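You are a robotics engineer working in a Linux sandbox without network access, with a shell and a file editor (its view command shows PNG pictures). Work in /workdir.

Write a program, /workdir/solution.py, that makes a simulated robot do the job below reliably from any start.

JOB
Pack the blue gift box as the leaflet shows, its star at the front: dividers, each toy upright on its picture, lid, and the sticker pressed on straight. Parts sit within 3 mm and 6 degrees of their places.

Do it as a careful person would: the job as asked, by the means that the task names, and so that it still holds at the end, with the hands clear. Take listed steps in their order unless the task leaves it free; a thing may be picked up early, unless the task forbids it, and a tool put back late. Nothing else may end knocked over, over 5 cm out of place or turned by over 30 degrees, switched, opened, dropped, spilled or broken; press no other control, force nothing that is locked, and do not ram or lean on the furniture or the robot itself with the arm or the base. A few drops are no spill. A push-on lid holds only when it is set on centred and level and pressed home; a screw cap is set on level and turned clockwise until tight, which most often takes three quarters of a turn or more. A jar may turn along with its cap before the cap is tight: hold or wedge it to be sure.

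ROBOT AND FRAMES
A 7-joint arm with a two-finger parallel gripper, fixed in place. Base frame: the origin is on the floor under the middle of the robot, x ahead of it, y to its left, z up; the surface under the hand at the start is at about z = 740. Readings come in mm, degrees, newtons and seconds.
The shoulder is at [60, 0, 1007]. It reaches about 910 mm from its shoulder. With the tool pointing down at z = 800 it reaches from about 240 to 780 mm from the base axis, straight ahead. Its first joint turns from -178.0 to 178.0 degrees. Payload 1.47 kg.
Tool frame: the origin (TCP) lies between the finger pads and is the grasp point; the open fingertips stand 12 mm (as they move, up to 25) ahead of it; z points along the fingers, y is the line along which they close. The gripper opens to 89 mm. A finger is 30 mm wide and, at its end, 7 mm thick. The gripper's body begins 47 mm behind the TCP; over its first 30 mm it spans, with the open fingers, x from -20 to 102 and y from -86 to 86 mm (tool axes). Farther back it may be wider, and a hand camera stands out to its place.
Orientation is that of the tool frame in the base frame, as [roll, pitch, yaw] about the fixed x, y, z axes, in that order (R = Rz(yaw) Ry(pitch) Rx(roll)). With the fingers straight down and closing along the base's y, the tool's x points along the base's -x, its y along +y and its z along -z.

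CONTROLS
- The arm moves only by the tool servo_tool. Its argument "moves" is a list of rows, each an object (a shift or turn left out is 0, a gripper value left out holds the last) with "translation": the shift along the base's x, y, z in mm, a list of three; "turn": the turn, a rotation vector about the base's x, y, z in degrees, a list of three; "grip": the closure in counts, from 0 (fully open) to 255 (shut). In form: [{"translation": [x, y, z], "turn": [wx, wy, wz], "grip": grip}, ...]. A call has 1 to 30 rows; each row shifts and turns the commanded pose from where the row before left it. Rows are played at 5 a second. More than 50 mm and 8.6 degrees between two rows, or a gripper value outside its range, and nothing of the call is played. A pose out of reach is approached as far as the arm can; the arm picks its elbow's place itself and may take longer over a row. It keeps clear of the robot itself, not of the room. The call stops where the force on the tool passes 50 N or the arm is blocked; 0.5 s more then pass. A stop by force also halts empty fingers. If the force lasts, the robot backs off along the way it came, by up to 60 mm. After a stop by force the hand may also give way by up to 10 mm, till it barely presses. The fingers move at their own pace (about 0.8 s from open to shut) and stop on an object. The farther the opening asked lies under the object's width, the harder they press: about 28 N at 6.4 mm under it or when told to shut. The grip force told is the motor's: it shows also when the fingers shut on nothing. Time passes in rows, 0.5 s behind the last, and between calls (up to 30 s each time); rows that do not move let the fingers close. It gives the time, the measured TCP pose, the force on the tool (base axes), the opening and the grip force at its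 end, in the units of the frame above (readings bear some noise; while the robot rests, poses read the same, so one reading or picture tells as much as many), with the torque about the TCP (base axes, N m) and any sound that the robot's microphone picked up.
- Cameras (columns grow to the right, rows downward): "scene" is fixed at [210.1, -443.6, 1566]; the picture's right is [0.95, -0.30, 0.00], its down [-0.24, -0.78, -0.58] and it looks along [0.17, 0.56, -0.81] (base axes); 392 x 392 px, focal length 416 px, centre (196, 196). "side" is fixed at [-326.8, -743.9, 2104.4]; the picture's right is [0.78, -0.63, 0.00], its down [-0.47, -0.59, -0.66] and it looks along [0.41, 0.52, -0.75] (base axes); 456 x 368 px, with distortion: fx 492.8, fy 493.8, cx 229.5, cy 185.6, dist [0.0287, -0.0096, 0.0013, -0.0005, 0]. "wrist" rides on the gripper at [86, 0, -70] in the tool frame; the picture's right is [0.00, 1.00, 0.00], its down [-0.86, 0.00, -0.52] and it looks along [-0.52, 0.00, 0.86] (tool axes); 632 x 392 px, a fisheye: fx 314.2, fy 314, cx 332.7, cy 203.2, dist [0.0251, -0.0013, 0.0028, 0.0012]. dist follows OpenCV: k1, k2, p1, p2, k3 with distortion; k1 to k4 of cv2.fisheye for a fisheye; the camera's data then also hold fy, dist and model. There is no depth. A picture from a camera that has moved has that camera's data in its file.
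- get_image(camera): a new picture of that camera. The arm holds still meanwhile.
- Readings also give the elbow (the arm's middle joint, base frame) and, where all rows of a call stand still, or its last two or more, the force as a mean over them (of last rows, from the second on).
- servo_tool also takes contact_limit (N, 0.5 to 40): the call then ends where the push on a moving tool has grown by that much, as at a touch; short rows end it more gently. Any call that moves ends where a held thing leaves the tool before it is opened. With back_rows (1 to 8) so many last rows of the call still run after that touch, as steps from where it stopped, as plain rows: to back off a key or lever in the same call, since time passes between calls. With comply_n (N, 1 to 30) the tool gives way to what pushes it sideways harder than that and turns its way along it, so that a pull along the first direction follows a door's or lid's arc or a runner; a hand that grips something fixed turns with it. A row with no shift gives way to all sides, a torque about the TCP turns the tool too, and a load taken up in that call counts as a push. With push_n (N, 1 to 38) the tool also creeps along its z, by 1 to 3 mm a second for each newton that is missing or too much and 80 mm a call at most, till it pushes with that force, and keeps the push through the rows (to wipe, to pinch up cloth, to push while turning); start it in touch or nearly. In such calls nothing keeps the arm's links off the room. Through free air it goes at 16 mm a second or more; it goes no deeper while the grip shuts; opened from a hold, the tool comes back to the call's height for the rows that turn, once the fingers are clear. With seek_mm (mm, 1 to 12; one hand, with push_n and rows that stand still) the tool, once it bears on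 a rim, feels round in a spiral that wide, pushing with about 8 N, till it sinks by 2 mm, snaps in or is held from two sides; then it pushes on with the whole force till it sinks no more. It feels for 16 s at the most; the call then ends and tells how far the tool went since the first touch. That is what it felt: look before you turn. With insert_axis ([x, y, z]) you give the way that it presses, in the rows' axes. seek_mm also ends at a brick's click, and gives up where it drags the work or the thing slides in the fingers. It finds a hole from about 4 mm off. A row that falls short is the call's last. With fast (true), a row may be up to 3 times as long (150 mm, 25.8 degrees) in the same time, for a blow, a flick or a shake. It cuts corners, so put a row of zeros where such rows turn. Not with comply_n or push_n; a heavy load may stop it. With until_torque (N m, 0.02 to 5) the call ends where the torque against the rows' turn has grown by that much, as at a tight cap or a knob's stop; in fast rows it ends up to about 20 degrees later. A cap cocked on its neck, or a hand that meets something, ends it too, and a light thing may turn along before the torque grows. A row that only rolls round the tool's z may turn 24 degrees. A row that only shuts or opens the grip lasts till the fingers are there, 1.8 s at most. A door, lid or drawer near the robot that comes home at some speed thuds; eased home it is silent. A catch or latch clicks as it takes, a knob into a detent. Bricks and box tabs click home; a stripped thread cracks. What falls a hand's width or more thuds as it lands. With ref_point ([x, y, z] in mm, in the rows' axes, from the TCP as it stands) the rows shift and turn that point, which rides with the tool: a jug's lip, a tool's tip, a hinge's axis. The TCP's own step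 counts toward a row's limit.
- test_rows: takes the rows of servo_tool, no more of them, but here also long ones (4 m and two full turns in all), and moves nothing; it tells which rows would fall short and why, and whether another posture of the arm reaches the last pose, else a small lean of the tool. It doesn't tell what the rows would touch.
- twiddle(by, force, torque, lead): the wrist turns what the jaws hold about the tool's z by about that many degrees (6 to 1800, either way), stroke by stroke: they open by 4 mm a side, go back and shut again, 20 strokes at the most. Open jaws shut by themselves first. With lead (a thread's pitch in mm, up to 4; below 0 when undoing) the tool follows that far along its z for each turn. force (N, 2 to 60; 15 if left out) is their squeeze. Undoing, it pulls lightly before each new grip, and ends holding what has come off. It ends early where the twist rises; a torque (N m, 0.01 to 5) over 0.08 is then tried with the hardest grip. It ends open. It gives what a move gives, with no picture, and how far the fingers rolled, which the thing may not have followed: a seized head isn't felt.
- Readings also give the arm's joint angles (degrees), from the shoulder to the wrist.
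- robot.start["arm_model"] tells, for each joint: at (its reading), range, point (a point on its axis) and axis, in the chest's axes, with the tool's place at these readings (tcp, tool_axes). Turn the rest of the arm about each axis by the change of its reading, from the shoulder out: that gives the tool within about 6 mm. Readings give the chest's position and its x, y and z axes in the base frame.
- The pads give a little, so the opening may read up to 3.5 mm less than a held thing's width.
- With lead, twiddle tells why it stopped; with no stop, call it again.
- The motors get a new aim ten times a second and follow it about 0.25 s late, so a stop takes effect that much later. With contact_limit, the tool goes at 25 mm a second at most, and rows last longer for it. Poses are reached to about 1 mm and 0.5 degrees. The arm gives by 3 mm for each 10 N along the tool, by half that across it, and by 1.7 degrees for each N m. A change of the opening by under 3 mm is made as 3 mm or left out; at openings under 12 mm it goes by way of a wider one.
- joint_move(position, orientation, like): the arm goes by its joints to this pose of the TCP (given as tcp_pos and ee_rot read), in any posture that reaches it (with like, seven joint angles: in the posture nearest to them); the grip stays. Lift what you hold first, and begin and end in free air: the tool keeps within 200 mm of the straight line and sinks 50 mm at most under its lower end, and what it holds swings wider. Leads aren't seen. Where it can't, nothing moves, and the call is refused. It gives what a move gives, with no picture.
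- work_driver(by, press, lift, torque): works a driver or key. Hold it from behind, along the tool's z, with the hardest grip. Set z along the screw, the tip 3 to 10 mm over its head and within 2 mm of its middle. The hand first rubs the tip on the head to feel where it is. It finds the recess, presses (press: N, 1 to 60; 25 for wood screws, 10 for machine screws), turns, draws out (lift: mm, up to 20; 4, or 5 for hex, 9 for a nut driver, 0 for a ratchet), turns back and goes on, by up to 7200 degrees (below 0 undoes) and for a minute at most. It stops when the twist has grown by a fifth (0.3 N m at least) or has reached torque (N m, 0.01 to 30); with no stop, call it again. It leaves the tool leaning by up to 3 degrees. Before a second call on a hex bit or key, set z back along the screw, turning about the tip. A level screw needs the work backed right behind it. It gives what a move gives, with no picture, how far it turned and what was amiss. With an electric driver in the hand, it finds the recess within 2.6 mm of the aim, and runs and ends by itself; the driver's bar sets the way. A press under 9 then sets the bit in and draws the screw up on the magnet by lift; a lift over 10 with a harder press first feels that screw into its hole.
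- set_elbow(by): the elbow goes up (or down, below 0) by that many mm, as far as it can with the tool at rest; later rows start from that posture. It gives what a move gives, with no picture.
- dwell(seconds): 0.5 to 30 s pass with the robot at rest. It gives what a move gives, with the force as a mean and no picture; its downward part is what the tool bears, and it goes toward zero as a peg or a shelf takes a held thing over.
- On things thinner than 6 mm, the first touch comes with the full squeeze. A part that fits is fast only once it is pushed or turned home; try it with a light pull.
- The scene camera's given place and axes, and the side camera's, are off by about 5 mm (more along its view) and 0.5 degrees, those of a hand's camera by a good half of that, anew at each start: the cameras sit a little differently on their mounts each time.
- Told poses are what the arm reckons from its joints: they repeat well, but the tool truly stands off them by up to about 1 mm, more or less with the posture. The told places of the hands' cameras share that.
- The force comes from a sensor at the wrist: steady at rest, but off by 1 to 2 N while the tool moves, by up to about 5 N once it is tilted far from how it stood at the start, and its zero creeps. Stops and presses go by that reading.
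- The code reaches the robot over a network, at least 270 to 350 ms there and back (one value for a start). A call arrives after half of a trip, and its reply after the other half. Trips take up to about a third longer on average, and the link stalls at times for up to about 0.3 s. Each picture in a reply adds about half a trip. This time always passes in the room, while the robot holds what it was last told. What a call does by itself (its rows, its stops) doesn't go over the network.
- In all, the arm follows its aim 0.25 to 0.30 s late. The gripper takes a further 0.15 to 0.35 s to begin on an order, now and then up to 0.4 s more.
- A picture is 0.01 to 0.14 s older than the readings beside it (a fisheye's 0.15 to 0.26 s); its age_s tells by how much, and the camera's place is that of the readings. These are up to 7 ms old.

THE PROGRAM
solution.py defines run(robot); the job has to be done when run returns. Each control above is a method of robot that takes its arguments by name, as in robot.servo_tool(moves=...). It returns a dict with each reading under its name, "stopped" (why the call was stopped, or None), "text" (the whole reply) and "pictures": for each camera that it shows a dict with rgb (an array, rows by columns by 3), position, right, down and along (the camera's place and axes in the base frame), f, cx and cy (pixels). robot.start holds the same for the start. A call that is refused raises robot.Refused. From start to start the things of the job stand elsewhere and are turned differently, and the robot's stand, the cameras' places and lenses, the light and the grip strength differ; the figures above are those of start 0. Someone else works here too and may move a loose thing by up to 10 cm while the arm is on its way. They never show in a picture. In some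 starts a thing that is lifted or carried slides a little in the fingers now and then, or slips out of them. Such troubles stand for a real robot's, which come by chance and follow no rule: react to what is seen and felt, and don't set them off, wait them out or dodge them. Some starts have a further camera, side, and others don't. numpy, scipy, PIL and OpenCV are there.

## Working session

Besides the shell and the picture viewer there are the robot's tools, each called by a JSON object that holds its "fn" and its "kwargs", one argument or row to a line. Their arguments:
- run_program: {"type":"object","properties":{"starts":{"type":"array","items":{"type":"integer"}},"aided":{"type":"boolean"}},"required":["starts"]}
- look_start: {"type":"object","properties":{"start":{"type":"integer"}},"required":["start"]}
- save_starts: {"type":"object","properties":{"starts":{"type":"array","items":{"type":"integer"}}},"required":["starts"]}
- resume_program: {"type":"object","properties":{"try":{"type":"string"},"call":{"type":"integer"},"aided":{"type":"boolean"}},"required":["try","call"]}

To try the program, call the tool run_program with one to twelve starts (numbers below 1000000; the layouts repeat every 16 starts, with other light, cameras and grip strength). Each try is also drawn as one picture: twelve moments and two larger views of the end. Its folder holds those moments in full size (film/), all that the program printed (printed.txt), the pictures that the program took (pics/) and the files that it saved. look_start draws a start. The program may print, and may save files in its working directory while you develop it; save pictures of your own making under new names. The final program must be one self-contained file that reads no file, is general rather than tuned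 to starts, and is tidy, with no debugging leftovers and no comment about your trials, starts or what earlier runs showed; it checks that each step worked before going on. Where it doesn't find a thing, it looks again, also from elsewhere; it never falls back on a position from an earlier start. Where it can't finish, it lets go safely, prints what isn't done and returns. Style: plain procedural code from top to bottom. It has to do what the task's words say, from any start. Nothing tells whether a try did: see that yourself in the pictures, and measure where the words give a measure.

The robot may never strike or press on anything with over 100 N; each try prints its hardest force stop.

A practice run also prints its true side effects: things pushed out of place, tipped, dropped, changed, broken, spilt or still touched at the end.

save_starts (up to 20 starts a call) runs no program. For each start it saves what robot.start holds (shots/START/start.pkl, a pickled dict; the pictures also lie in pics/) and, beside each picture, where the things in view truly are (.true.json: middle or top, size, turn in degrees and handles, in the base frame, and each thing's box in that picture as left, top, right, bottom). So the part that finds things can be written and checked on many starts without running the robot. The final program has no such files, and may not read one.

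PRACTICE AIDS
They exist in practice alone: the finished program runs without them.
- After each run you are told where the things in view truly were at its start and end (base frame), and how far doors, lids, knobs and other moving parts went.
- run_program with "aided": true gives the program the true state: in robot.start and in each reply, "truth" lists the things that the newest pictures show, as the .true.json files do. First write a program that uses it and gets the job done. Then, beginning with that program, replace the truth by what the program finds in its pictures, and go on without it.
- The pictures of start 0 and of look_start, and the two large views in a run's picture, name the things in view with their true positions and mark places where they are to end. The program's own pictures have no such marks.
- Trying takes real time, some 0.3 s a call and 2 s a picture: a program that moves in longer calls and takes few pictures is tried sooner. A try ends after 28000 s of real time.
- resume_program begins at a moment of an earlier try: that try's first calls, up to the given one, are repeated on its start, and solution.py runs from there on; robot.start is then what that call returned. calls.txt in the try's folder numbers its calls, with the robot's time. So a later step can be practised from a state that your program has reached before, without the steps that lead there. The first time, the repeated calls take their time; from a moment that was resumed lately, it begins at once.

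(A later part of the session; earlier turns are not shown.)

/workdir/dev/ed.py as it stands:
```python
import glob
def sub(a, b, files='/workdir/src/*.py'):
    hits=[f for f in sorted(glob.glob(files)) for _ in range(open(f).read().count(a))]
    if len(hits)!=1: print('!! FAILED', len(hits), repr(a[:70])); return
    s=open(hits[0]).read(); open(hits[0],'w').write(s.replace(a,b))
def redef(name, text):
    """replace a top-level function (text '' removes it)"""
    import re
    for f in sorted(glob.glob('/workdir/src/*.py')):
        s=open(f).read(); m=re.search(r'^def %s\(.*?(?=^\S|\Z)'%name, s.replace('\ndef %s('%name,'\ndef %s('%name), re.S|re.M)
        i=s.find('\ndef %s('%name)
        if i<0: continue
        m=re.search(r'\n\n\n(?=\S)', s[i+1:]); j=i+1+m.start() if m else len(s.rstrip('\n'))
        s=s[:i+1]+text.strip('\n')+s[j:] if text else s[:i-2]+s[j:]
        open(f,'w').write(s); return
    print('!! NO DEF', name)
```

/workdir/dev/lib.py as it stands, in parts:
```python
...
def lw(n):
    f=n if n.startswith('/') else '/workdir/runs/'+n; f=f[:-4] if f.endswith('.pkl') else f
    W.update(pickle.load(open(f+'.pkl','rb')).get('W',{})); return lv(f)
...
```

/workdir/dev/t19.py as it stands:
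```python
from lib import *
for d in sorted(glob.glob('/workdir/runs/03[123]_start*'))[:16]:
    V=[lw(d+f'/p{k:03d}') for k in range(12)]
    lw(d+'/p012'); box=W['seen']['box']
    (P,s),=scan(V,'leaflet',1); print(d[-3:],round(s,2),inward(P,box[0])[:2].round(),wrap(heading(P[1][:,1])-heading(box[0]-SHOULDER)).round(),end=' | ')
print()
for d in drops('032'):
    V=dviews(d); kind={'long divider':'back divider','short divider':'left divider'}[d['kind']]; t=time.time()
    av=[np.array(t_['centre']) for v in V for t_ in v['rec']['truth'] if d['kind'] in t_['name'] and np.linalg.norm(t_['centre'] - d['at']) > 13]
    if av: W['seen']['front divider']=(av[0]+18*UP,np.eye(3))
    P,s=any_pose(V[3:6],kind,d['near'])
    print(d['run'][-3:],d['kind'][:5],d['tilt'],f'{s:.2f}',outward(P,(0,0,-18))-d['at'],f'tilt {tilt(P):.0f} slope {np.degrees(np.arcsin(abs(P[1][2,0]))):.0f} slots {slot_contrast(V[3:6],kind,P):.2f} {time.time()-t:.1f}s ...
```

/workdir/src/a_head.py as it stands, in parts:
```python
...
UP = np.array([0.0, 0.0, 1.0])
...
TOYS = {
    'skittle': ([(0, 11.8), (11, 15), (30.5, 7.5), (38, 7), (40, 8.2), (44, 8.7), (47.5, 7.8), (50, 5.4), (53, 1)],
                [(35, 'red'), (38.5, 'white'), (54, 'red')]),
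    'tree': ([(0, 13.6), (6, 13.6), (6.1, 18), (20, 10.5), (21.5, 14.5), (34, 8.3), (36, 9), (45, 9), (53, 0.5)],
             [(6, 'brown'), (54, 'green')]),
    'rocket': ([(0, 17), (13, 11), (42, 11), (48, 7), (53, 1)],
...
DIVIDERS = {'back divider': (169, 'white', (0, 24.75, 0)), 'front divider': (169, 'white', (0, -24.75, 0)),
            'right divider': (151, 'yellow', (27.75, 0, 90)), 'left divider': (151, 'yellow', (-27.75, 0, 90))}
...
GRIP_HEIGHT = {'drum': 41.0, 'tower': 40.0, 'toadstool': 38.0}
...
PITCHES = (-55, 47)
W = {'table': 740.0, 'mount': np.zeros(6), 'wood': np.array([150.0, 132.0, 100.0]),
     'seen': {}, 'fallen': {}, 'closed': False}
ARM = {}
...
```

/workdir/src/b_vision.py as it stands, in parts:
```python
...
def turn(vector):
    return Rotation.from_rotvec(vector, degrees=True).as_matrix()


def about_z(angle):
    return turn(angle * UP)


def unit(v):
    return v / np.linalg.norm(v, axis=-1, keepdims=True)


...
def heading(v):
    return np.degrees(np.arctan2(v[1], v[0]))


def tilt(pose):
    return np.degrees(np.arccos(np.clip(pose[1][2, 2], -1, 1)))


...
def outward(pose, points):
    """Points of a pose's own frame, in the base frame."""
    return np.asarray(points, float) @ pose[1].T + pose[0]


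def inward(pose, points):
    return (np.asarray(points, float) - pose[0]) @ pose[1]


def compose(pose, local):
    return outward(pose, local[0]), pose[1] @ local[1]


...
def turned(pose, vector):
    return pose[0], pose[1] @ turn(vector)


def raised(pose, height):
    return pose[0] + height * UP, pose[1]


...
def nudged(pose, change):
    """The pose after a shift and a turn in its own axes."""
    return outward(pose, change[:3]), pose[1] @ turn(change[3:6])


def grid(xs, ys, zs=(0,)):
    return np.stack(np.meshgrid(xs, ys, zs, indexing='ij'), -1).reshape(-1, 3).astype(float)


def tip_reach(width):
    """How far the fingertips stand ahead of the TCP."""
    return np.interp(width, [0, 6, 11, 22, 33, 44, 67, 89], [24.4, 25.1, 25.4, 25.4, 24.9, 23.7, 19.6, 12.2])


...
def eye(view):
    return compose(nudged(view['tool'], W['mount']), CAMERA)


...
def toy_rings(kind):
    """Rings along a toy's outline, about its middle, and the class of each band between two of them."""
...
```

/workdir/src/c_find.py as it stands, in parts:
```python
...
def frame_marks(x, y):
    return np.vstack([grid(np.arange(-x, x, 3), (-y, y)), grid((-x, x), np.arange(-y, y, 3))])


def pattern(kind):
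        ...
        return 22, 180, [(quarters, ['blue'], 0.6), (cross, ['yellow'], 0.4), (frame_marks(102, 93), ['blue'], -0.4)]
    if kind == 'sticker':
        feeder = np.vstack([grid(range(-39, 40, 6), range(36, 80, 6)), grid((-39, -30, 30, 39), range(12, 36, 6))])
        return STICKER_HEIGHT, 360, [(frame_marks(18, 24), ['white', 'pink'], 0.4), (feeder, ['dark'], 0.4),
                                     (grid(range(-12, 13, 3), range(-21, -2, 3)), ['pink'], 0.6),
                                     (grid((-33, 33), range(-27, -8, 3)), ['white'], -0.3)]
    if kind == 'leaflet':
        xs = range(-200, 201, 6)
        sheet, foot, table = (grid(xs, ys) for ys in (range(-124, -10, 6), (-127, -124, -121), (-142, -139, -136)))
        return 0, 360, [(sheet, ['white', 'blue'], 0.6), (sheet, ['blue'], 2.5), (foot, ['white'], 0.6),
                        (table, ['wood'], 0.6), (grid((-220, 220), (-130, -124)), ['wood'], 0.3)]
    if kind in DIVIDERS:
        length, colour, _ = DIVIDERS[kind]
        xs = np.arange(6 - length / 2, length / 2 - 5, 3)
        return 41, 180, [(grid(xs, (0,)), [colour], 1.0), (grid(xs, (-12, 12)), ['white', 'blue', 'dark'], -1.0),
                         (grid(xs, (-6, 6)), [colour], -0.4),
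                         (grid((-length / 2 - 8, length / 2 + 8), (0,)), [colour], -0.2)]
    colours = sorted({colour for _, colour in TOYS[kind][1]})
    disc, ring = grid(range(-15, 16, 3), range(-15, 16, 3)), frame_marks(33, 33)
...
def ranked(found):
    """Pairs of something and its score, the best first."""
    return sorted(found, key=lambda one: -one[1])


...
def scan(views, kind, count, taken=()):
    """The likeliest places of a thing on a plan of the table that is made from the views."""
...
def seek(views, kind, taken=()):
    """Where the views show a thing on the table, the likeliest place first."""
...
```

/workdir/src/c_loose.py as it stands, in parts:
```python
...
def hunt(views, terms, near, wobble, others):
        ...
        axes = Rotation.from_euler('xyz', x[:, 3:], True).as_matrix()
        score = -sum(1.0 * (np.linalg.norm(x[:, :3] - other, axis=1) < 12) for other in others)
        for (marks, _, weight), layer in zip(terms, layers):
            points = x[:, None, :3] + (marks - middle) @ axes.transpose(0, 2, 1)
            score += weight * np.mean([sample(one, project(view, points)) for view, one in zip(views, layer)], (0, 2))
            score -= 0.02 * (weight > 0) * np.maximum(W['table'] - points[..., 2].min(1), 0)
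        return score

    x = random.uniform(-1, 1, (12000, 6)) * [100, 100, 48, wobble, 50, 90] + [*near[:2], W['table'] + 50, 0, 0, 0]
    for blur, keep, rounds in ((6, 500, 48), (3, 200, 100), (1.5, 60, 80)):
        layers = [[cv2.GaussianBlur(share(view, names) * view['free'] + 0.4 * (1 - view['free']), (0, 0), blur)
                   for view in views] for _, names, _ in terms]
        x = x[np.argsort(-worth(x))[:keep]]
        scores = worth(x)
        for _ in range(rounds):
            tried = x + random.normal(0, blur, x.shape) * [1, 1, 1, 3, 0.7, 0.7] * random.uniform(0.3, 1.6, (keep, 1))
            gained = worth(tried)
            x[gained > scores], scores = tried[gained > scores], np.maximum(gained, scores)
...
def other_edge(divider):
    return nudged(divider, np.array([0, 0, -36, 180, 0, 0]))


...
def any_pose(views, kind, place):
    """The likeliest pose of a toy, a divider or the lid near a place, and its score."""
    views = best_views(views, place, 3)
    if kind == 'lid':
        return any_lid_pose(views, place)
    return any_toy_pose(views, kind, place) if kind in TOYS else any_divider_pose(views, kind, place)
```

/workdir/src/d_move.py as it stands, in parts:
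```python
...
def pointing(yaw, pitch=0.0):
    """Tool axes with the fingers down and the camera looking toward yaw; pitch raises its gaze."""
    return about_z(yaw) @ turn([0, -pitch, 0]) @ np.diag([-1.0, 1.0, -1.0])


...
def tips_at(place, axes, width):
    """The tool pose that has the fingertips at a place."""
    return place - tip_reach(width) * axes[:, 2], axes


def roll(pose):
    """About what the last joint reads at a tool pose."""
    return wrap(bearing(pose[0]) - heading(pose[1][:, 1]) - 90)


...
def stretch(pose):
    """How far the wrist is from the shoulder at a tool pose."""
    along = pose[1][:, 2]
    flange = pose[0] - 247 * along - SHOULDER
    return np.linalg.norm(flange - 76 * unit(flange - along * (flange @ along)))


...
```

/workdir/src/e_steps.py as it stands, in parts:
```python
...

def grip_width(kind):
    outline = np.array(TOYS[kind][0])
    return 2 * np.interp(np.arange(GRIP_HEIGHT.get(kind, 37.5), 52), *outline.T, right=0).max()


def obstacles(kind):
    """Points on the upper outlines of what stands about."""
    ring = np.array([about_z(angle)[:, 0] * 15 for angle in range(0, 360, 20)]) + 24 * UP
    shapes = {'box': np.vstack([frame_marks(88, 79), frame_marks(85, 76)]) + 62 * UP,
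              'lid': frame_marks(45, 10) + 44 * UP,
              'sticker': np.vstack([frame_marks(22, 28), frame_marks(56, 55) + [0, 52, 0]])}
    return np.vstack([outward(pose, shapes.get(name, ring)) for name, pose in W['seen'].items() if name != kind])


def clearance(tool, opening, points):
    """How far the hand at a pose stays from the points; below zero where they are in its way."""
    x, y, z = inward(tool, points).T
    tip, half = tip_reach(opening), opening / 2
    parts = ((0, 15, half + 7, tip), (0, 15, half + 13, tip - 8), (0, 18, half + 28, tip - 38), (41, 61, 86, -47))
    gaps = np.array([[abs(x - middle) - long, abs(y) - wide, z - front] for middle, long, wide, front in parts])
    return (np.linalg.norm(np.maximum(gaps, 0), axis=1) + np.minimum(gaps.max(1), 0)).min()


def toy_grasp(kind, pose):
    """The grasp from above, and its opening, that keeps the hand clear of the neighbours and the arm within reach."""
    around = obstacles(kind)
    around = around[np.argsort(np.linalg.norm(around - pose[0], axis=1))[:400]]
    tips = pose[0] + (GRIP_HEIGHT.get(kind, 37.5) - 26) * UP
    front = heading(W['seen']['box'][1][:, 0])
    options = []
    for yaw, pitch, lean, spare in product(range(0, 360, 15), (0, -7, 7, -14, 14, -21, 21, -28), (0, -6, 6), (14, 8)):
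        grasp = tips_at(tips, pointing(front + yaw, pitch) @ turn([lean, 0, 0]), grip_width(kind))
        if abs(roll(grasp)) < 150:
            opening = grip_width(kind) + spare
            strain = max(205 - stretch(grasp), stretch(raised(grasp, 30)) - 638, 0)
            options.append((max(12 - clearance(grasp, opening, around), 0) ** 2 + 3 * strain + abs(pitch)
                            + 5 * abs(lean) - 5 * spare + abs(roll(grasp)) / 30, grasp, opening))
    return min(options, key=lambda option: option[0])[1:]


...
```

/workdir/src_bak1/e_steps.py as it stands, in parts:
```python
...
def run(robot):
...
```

```bash
cd /workdir/dev; python3 - <<'E'
from ed import *
sub("""        sheet, foot, table = (grid(xs, ys) for ys in (range(-124, -10, 6), (-127, -124, -121), (-142, -139, -136)))
        return 0, 360, [(sheet, ['white', 'blue'], 0.6), (sheet, ['blue'], 2.5), (foot, ['white'], 0.6),
                        (table, ['wood'], 0.6), (grid((-220, 220), (-130, -124)), ['wood'], 0.3)]""","""        sheet, foot = grid(xs, range(-124, -10, 6)), grid(xs, (-127, -124, -121))
        table = np.vstack([grid(xs, (-142, -139, -136)), grid(np.r_[-245:-215:3, 215:245:3], (-130, -124, -118))])
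        return 0, 360, [(sheet, ['white', 'blue'], 0.6), (sheet, ['blue'], 5.0), (foot, ['white'], 0.6), (table, ['wood'], 0.8)]""")
sub("(12000, 6)) * [100, 100, 48, wobble, 50, 90]","(30000, 6)) * [100, 100, 48, wobble, 60, 90]")
sub("((6, 500, 48), (3, 200, 100), (1.5, 60, 80))","((6, 1500, 50), (3, 600, 80), (1.5, 150, 80))")
s=open('t19.py').read()
a=s.index("    P,s=any_pose")
s=s[:a]+"""    o=[]
    for vs in (V[3:6],V[2:5],[V[0],V[1],V[4]]):
        P,s=any_pose(vs,kind,d['near']); o.append(f"{s:.2f}/{np.linalg.norm(outward(P,(0,0,-18))-d['at']):.0f}/{tilt(P)-d['tilt']:.0f}")
    print(d['run'][-3:],d['kind'][:5],d['tilt'],*o,f'{time.time()-t:.1f}s',flush=True)
"""
open('t19.py','w').write(s)
E
python3 t19.py
```

```text
200 2.24 [   2. -284.] -32.0 | 201 2.31 [  15. -294.] -20.0 | 202 1.87 [229. 158.] -104.0 | 203 2.33 [ -10. -299.] -19.0 | 204 2.43 [ -23. -334.] -33.0 | 205 1.97 [  36. -259.] -19.0 | 206 1.8 [266. 135.] -106.0 | 207 2.34 [  11. -274.] -30.0 | 208 2.22 [  76. -302.] -27.0 | 209 2.33 [  38. -290.] -26.0 | 210 1.86 [252.  75.] -113.0 | 211 1.82 [  -2. -280.] -33.0 | 212 2.18 [  33. -307.] -30.0 | 213 2.31 [  95. -323.] -36.0 | 214 2.11 [  86. -319.] -27.0 | 215 2.37 [  27. -351.] -35.0 | 
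206 long  64 0.74/1/-2 0.72/2/-3 0.74/1/-1 7.6s
206 long  60 0.61/1/-0 0.60/1/-0 0.60/2/-0 7.6s
206 short 85 0.81/2/-4 0.81/1/-4 0.84/1/-5 7.4s
206 short 59 0.82/1/-0 0.82/1/-0 0.83/2/-0 7.6s
207 long  46 0.74/1/-0 0.74/1/0 0.76/2/-1 7.6s
207 long  47 0.67/1/-0 0.69/2/-4 0.73/1/-2 7.8s
207 short 14 0.84/1/0 0.76/1/0 0.79/2/0 7.5s
207 short 23 0.74/2/-1 0.72/66/76 0.77/66/74 7.3s
208 long  0 0.61/2/4 0.64/1/1 0.32/137/106 8.2s
208 long  0 0.67/1/0 0.66/1/1 0.33/114/86 8.4s
208 short 93 0.80/2/3 0.76/1/4 0.82/2/4 7.4s
208 short 107 0.62/1/-1 0.61/1/-0 0.63/1/0 7.6s
209 long  58 0.72/1/-0 0.72/1/-0 0.74/1/0 8.5s
209 short 98 0.81/1/3 0.81/1/3 0.82/2/4 7.8s
209 short 81 0.83/1/1 0.83/1/1 0.84/1/4 7.8s
210 short 90 0.80/1/-0 0.82/1/2 0.83/2/4 8.0s
211 long  38 0.53/85/50 0.54/1/0 0.34/75/52 9.0s
211 long  0 0.59/1/1 0.36/120/94 0.55/185/93 8.8s
211 short 1 0.82/1/-0 0.81/1/-0 0.80/0/0 6.8s
211 short 90 0.59/1/2 0.57/2/-4 0.39/31/6 6.9s
```

```bash
cd /workdir; cat > src/e_plan.py <<'E'


# ---------------------------------------------------------------- choosing a hold

def obstacles(kind, near):
    """Points on what stands about a place, apart from the thing of this kind, from its upper outlines down."""
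    ring = np.array([about_z(angle)[:, 0] * 15 for angle in range(0, 360, 20)]) + 24 * UP
    shapes = {'box': np.vstack([frame_marks(88, 79), frame_marks(85, 76)]) + 62 * UP,
              'lid': np.vstack([frame_marks(45, 10) + 44 * UP, grid(range(-91, 92, 13), range(-81, 82, 9), (22,))]),
              'sticker': np.vstack([frame_marks(22, 28), grid(range(-56, 57, 14), range(-3, 108, 11))]),
              'leaflet': np.vstack([grid(range(-230, 231, 20), (0.3 * z - 150,), (z,)) for z in range(50, 301, 50)])}
    shapes.update({name: grid(np.linspace(-length / 2, length / 2, 40), (0,)) for name, (length, _, _) in DIVIDERS.items()})
    rack = grid(range(-48, 49, 12), (-17, -6, 6, 17), (-23,))
    tops = np.vstack([outward(pose, shapes.get(name, ring)) for name, pose in W['seen'].items() if name != kind]
                     + [outward(pose, rack) for name, pose in W['home'].items() if name in DIVIDERS])
    points = np.vstack([tops - drop * UP for drop in range(0, 60, 12)])
    points = points[points[:, 2] > W['table'] + 4]
    return points[np.argsort(np.linalg.norm((points - near)[:, :2], axis=1))[:3000]]


def clearance(tool, opening, points):
    """How far the hand at a pose stays from the points; below zero where they are in its way."""
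    x, y, z = inward(tool, points).T
    tip, half = tip_reach(opening), opening / 2
    parts = ((0, 15, half + 7, tip), (0, 15, half + 13, tip - 8), (0, 18, half + 28, tip - 38),
             (41, 61, 60 + 0.6 * half, -47), (0, 46, 46, -77))
    gaps = np.array([[abs(x - middle) - long, abs(y) - wide, z - front] for middle, long, wide, front in parts])
    return (np.linalg.norm(np.maximum(gaps, 0), axis=1) + np.minimum(gaps.max(1), 0)).min()


def awkwardness(tool, opening, around):
    """What speaks against a tool pose: things near the hand, and the limits of the arm."""
    gap = clearance(tool, opening, around)
    strain = max(205 - stretch(tool), stretch(raised(tool, 30)) - 638, 0)
    twist = max(abs(roll(tool)) - 150 + (180 - tilt(tool)) / 1.5, 0)
    return max(12 - gap, 0) ** 2 + 50 * max(1.5 - gap, 0) + 3 * strain + strain ** 2 / 3 + 20 * twist + abs(roll(tool)) / 30


def steep_enough(axes):
    return axes[2, 2] < -0.56 and PITCHES[0] <= -np.degrees(np.arcsin(axes[2, 0])) <= PITCHES[1]


def backed(tool, distance):
    """The tool pose a distance higher up, in the plane between the fingers."""
    return tool[0] + distance * unit(UP - tool[1][:, 1] * tool[1][2, 1]), tool[1]


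def tip_height(tool, opening):
    """The height of the fingertips' lowest corner."""
    return outward(tool, grid((-15, 15), (-opening / 2 - 7, opening / 2 + 7), (tip_reach(opening),)))[:, 2].min()


def kept_above(tool, opening, level):
    return backed(tool, max(level - tip_height(tool, opening), 0) / np.sqrt(1 - tool[1][2, 1] ** 2))


def bite(tool, width, points):
    """How far inside the outline of the pads the deepest of these points lies."""
    x, _, z = inward(tool, points).T
    return np.minimum(15 - abs(x), tip_reach(width) - z).max()


def toy_width(kind, low, high):
    return 2 * np.interp(np.arange(low, high), *np.array(TOYS[kind][0]).T, right=0).max()


def toy_foot(kind, pose):
    """The height of a toy's lowest point."""
    return outward(pose, toy_rings(kind)[0])[..., 2].min()


def toy_grasp(kind, pose):
    """The grasp of a standing toy, and its opening, that keeps the hand clear of the neighbours and the arm at ease."""
    height = GRIP_HEIGHT.get(kind, 37.5)
    tips, width = pose[0] + (height - 26) * UP, toy_width(kind, height, 52)
    around = obstacles(kind, tips)
    around = around[(around[:, 2] > tips[2] - 15) & (np.linalg.norm(around - tips, axis=1) < 220)]
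    around = np.vstack([around, tips - 100 * UP])
    front = heading(W['seen']['box'][1][:, 0])
    options = []
    for yaw, pitch, lean, spare in product(range(0, 360, 15), (0, -7, 7, -14, 14, -21, 21, -28), (0, -6, 6), (14, 8)):
        grasp = tips_at(tips, pointing(front + yaw, pitch) @ turn([lean, 0, 0]), width)
        cost = awkwardness(grasp, width + spare, around) + abs(pitch) + 5 * abs(lean) - 5 * spare
        options.append(((grasp, width + spare), -cost))
    return ranked(options)[0][0]


def toy_holds(kind, pose):
    """The ways to take a toy that lies or leans, across its axis or from end to end: (path, opening, toy's pose, cost)."""
    pose = pose[0], about_z(heading(pose[1][:, 2])) @ turn([0, tilt(pose), 0])
    level = toy_foot(kind, pose) + 1
    for height, spin, slant in product((42, 26, 11), range(0, 360, 15), range(-180, 180, 10)):
        axes = pose[1] @ pointing(spin, slant)
        if steep_enough(axes) and (height - 26) * np.cos(np.radians(slant)) > -3:
            width, core = toy_width(kind, height - 12, height + 12), outward(pose, grid((0,), (0,), height - np.r_[20:33:2]))
            stands = PITCHES[0] - 10 < slant < PITCHES[1] + 10
            for depth, spare in product((6, 12), (7, 14)):
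                tool = kept_above(tips_at(core[3] + depth * axes[:, 2], axes, width), width + spare, level)
                depth = bite(tool, width, core)
                if depth > 3.5:
                    cost = 70 * (not stands) + max(abs(slant) - 50, 0) / 4 + 15 * (height != 42) - 4 * min(depth, 8) - 3 * spare
                    yield [backed(tool, 45), tool], width + spare, turned(pose, spin * UP), cost + (180 - tilt(tool)) / 4
    length = TOYS[kind][0][-1][0]
    middle = outward(pose, (0, 0, length / 2 - 26))
    for spin, side, aside in product(range(0, 360, 10), (90, -90), (0, -8, 8)):
        axes = pose[1] @ about_z(spin) @ turn([side, 0, 0])
        if steep_enough(axes):
            tool = kept_above(tips_at(middle + axes @ [aside, 0, 9], axes, length), length + 10, level)
            if bite(tool, length, outward(pose, [(0, 0, length - 26)])) > 4:
                yield [backed(tool, 45), tool], length + 10, pose, 90 + abs(aside) + (180 - tilt(tool)) / 4


def scoop(edge, along, twist, side, pitch):
    """The path on which the fingers get a divider's edge between them and raise it by twist; and that edge's pose then."""
    risen = compose(turned(nudged(edge, -36 * np.eye(6)[2]), [twist, 0, 0]), (36 * UP, np.eye(3)))
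    axes = risen[1] @ pointing(side, pitch)
    entry = tips_at(outward(edge, (along, 0, 0)) - risen[1] @ [0, 0.13 * twist, 11], axes, 3)
    return [(entry[0] + 35 * risen[1][:, 2], axes), entry, tips_at(outward(risen, (along, 0, -12)), axes, 3)], risen


def divider_holds(pose):
    """The ways to take a divider, by its faces at either edge or across its width: (path, opening, its pose, cost)."""
    for along, side, pitch in product((0, -25, 25, -50, 50), (0, 180), range(-45, 46, 15)):
        cost = abs(along) / 2 + abs(pitch) / 2
        for upper, twist in product((True, False), range(-42, 43, 14)):
            edge = pose if upper else other_edge(pose)
            path, risen = scoop(edge, along, twist, side, pitch)
            opening = 16 + abs(twist) / 4.2
            if steep_enough(path[1][1]) and tilt(risen) <= tilt(edge) + 1 and tip_height(path[1], opening) > W['table'] + 1:
                yield path, opening, risen if upper else other_edge(risen), cost + abs(twist) / 2 + 200 * (not upper)
        for face, twist in product((90, -90), range(-20, 21, 10)):
            axes = pose[1] @ turn([face + twist, 0, 0]) @ pointing(side, pitch)
            if steep_enough(axes):
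                tips = outward(pose, (along, 0, -18)) + (1.5 + 0.32 * abs(twist)) * axes[:, 2]
                tool = kept_above(tips_at(tips, axes, 36), 40, W['table'] - 0.3)
                edges = [outward(pose, grid(along + np.r_[-15:16:3], (0,), (z,))) for z in (0, -36)]
                if min(bite(tool, 36, points) for points in edges) > 0.5:
                    deeper = kept_above(backed(tool, -3.5), 40, W['table'] - 0.3)
                    yield [backed(tool, 30), tool, deeper], 46, pose, cost + 70 + 3 * abs(twist)


def best_hold(holds, around):
    """Of the holds, the one that suits hand and arm best: (path, opening, the thing's pose, clearance), or None."""
    rated = [((path, opening, pose, clearance(path[1], opening, around)), -cost - awkwardness(path[1], opening, around))
             for path, opening, pose, cost in holds]
    return ranked(rated)[0][0] if rated else None
E
cd dev; python3 - <<'E'
from ed import *
sub("""        sheet, foot = grid(xs, range(-124, -10, 6)), grid(xs, (-127, -124, -121))
        table = np.vstack([grid(xs, (-142, -139, -136)), grid(np.r_[-245:-215:3, 215:245:3], (-130, -124, -118))])""",
"""        sheet, foot = grid(xs, range(6, 120, 6)), grid(xs, (3, 6, 9))
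        table = np.vstack([grid(xs, (-12, -9, -6)), grid(np.r_[-245:-215:3, 215:245:3], (0, 6, 12))])""")
for n in ('obstacles','clearance','toy_grasp','grip_width'):
    import re
    f='/workdir/src/e_steps.py'; s=open(f).read(); i=s.find('\ndef %s('%n); j=i+1+re.search(r'\n\n\n(?=\S)', s[i+1:]).start(); open(f,'w').write(s[:i+1]+s[j+3:])
sub("'seen': {}, 'fallen': {}","'seen': {}, 'home': {}, 'fallen': {}")
E
cat > t20.py <<'E'
from lib import *
for f in ('d_move','e_plan'): exec(compile(open(f'/workdir/src/{f}.py').read(),f,'exec'),globals())
import lib
def setup(run):
    V=[lw(run+f'/p{k:03d}') for k in range(12)]
    lw(run+'/p012'); seen=dict(W['seen'])
    (P,s),=scan(V,'leaflet',1); seen['leaflet']=nudged(P,150*np.eye(6)[1]); out=f"{run[-3:]} leaflet {s:.2f} {inward(P,seen['box'][0])[:2].round()}"
    T=[t for v in V for t in v['rec']['truth'] if 'divider' in t['name']]
    for k in DIVIDERS:
        taken=[(p,{'box':(88,79),'lid':(92,83),'sticker':(20,20),'leaflet':(200,150)}.get(n,(90,8))) for n,p in seen.items() if n not in TOYS]
        p,s=seek(V[:6],k,taken)[0]; seen[k]=p
        e=min(np.linalg.norm((p[0]-t['centre'])[:2]) for t in T if t['size'][0]==DIVIDERS[k][0]); out+=f' {s:.2f}/{e:.0f}'
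    return seen,out
if __name__=='__main__':
    S={}
    for d in sorted(glob.glob('/workdir/runs/03[123]_start*')):
        S[d.split('/')[-1]],o=setup(d); print(o,flush=True)
    pickle.dump(S,open('seen.pkl','wb'))
E
python3 t20.py
```

```text
200 leaflet 2.24 [   2. -155.] 0.66/8 0.62/1 0.67/3 0.66/9
201 leaflet 2.31 [  15. -165.] 0.74/0 0.63/2 0.67/3 0.65/1047
202 leaflet 2.26 [ 104. -158.] 0.65/3 0.62/1 0.66/4 0.64/4
203 leaflet 2.33 [ -10. -169.] 0.65/4 0.60/6 0.64/2 0.60/3
204 leaflet 2.43 [ -23. -205.] 0.66/4 0.65/7 0.69/5 0.64/5
205 leaflet 2.05 [  72. -133.] 0.65/7 0.61/2 0.69/6 0.63/6
206 leaflet 2.24 [  62. -205.] 0.67/3 0.58/9 0.71/3 0.63/4
207 leaflet 2.34 [  11. -145.] 0.74/2 0.71/8 0.70/4 0.65/5
208 leaflet 2.23 [  80. -172.] 0.73/1 0.64/2 0.73/4 0.68/3
209 leaflet 2.33 [  38. -161.] 0.75/3 0.64/6 0.70/3 0.70/3
210 leaflet 2.19 [  24. -189.] 0.60/6 0.55/8 0.66/6 0.65/3
211 leaflet 2.14 [  41. -166.] 0.63/1 0.63/3 0.69/4 0.62/4
212 leaflet 2.24 [  43. -179.] 0.71/4 0.64/3 0.62/4 0.60/2
213 leaflet 2.31 [  95. -194.] 0.61/5 0.59/4 0.64/3 0.64/4
214 leaflet 2.21 [ 125. -190.] 0.68/6 0.64/4 0.70/13 0.64/5
215 leaflet 2.37 [  27. -222.] 0.71/2 0.64/3 0.69/4 0.65/2
216 leaflet 2.25 [   4. -155.] 0.67/5 0.67/6 0.69/4 0.68/3
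```

```bash
cd /workdir; ls src; cat mk.sh; grep -n "^def " src/e_steps.py | tr '\n' ' '
```

```text
a_head.py
b_vision.py
c_find.py
c_loose.py
d_move.py
e_plan.py
e_steps.py
f_main.py
#!/bin/bash
cd /workdir; cat src/a_head.py src/b_vision.py src/c_find.py src/c_loose.py src/d_move.py src/e_steps.py $( [ -f src/f_main.py ] && echo src/f_main.py ) "$@" > solution.py; python3 -m py_compile solution.py; wc -l solution.py
5:def survey(robot, radius, side): 12:def footprints(kind): 18:def guesses(robot, kind): 33:def locate(robot, kind, stand, opening): 48:def study_table(robot): 68:def front_kept(box): 73:def keep_box(box): 80:def find_box(robot): 84:def box_stayed(view): 93:def holds(robot, check, *arguments): 101:def in_box(x, y, z, yaw): 110:def seize(robot, kind, place, grasp, narrowest): 125:def take(robot, kind, place, grasp, narrowest): 131:def let_go(robot, wider): 138:def sink(robot, pose): 145:def free_hand(robot): 158:def goal(place): 163:def measure_load(view): 172:def line_up(robot, place, hover): 188:def press(robot, place, yaw, force, hover): 202:def divider_grasp(pose): 206:def slip_between_walls(robot, place): 218:def divider_seated(robot, kind, place): 225:def slide_down(robot, place): 241:def fit_divider(robot, kind, x, y, yaw): 257:def find_toy(robot, kind): 269:def toy_place(kind): 278:def pack_toy(robot, kind): 300:def lid_grasp(pose): 310:def lid_seated(robot): 316:def press_lid(robot): 320:def close_lid(robot): 341:def pinch(frame, along, height, lean): 346:def sticker_place(box): 350:def over_feeder(sticker): 361:def peel_sticker(robot): 376:def rolling_out(frame): 382:def roll_out(robot): 402:def lay_sticker(robot): 413:def find_sticker(robot): 422:def press_sticker(robot): 
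```

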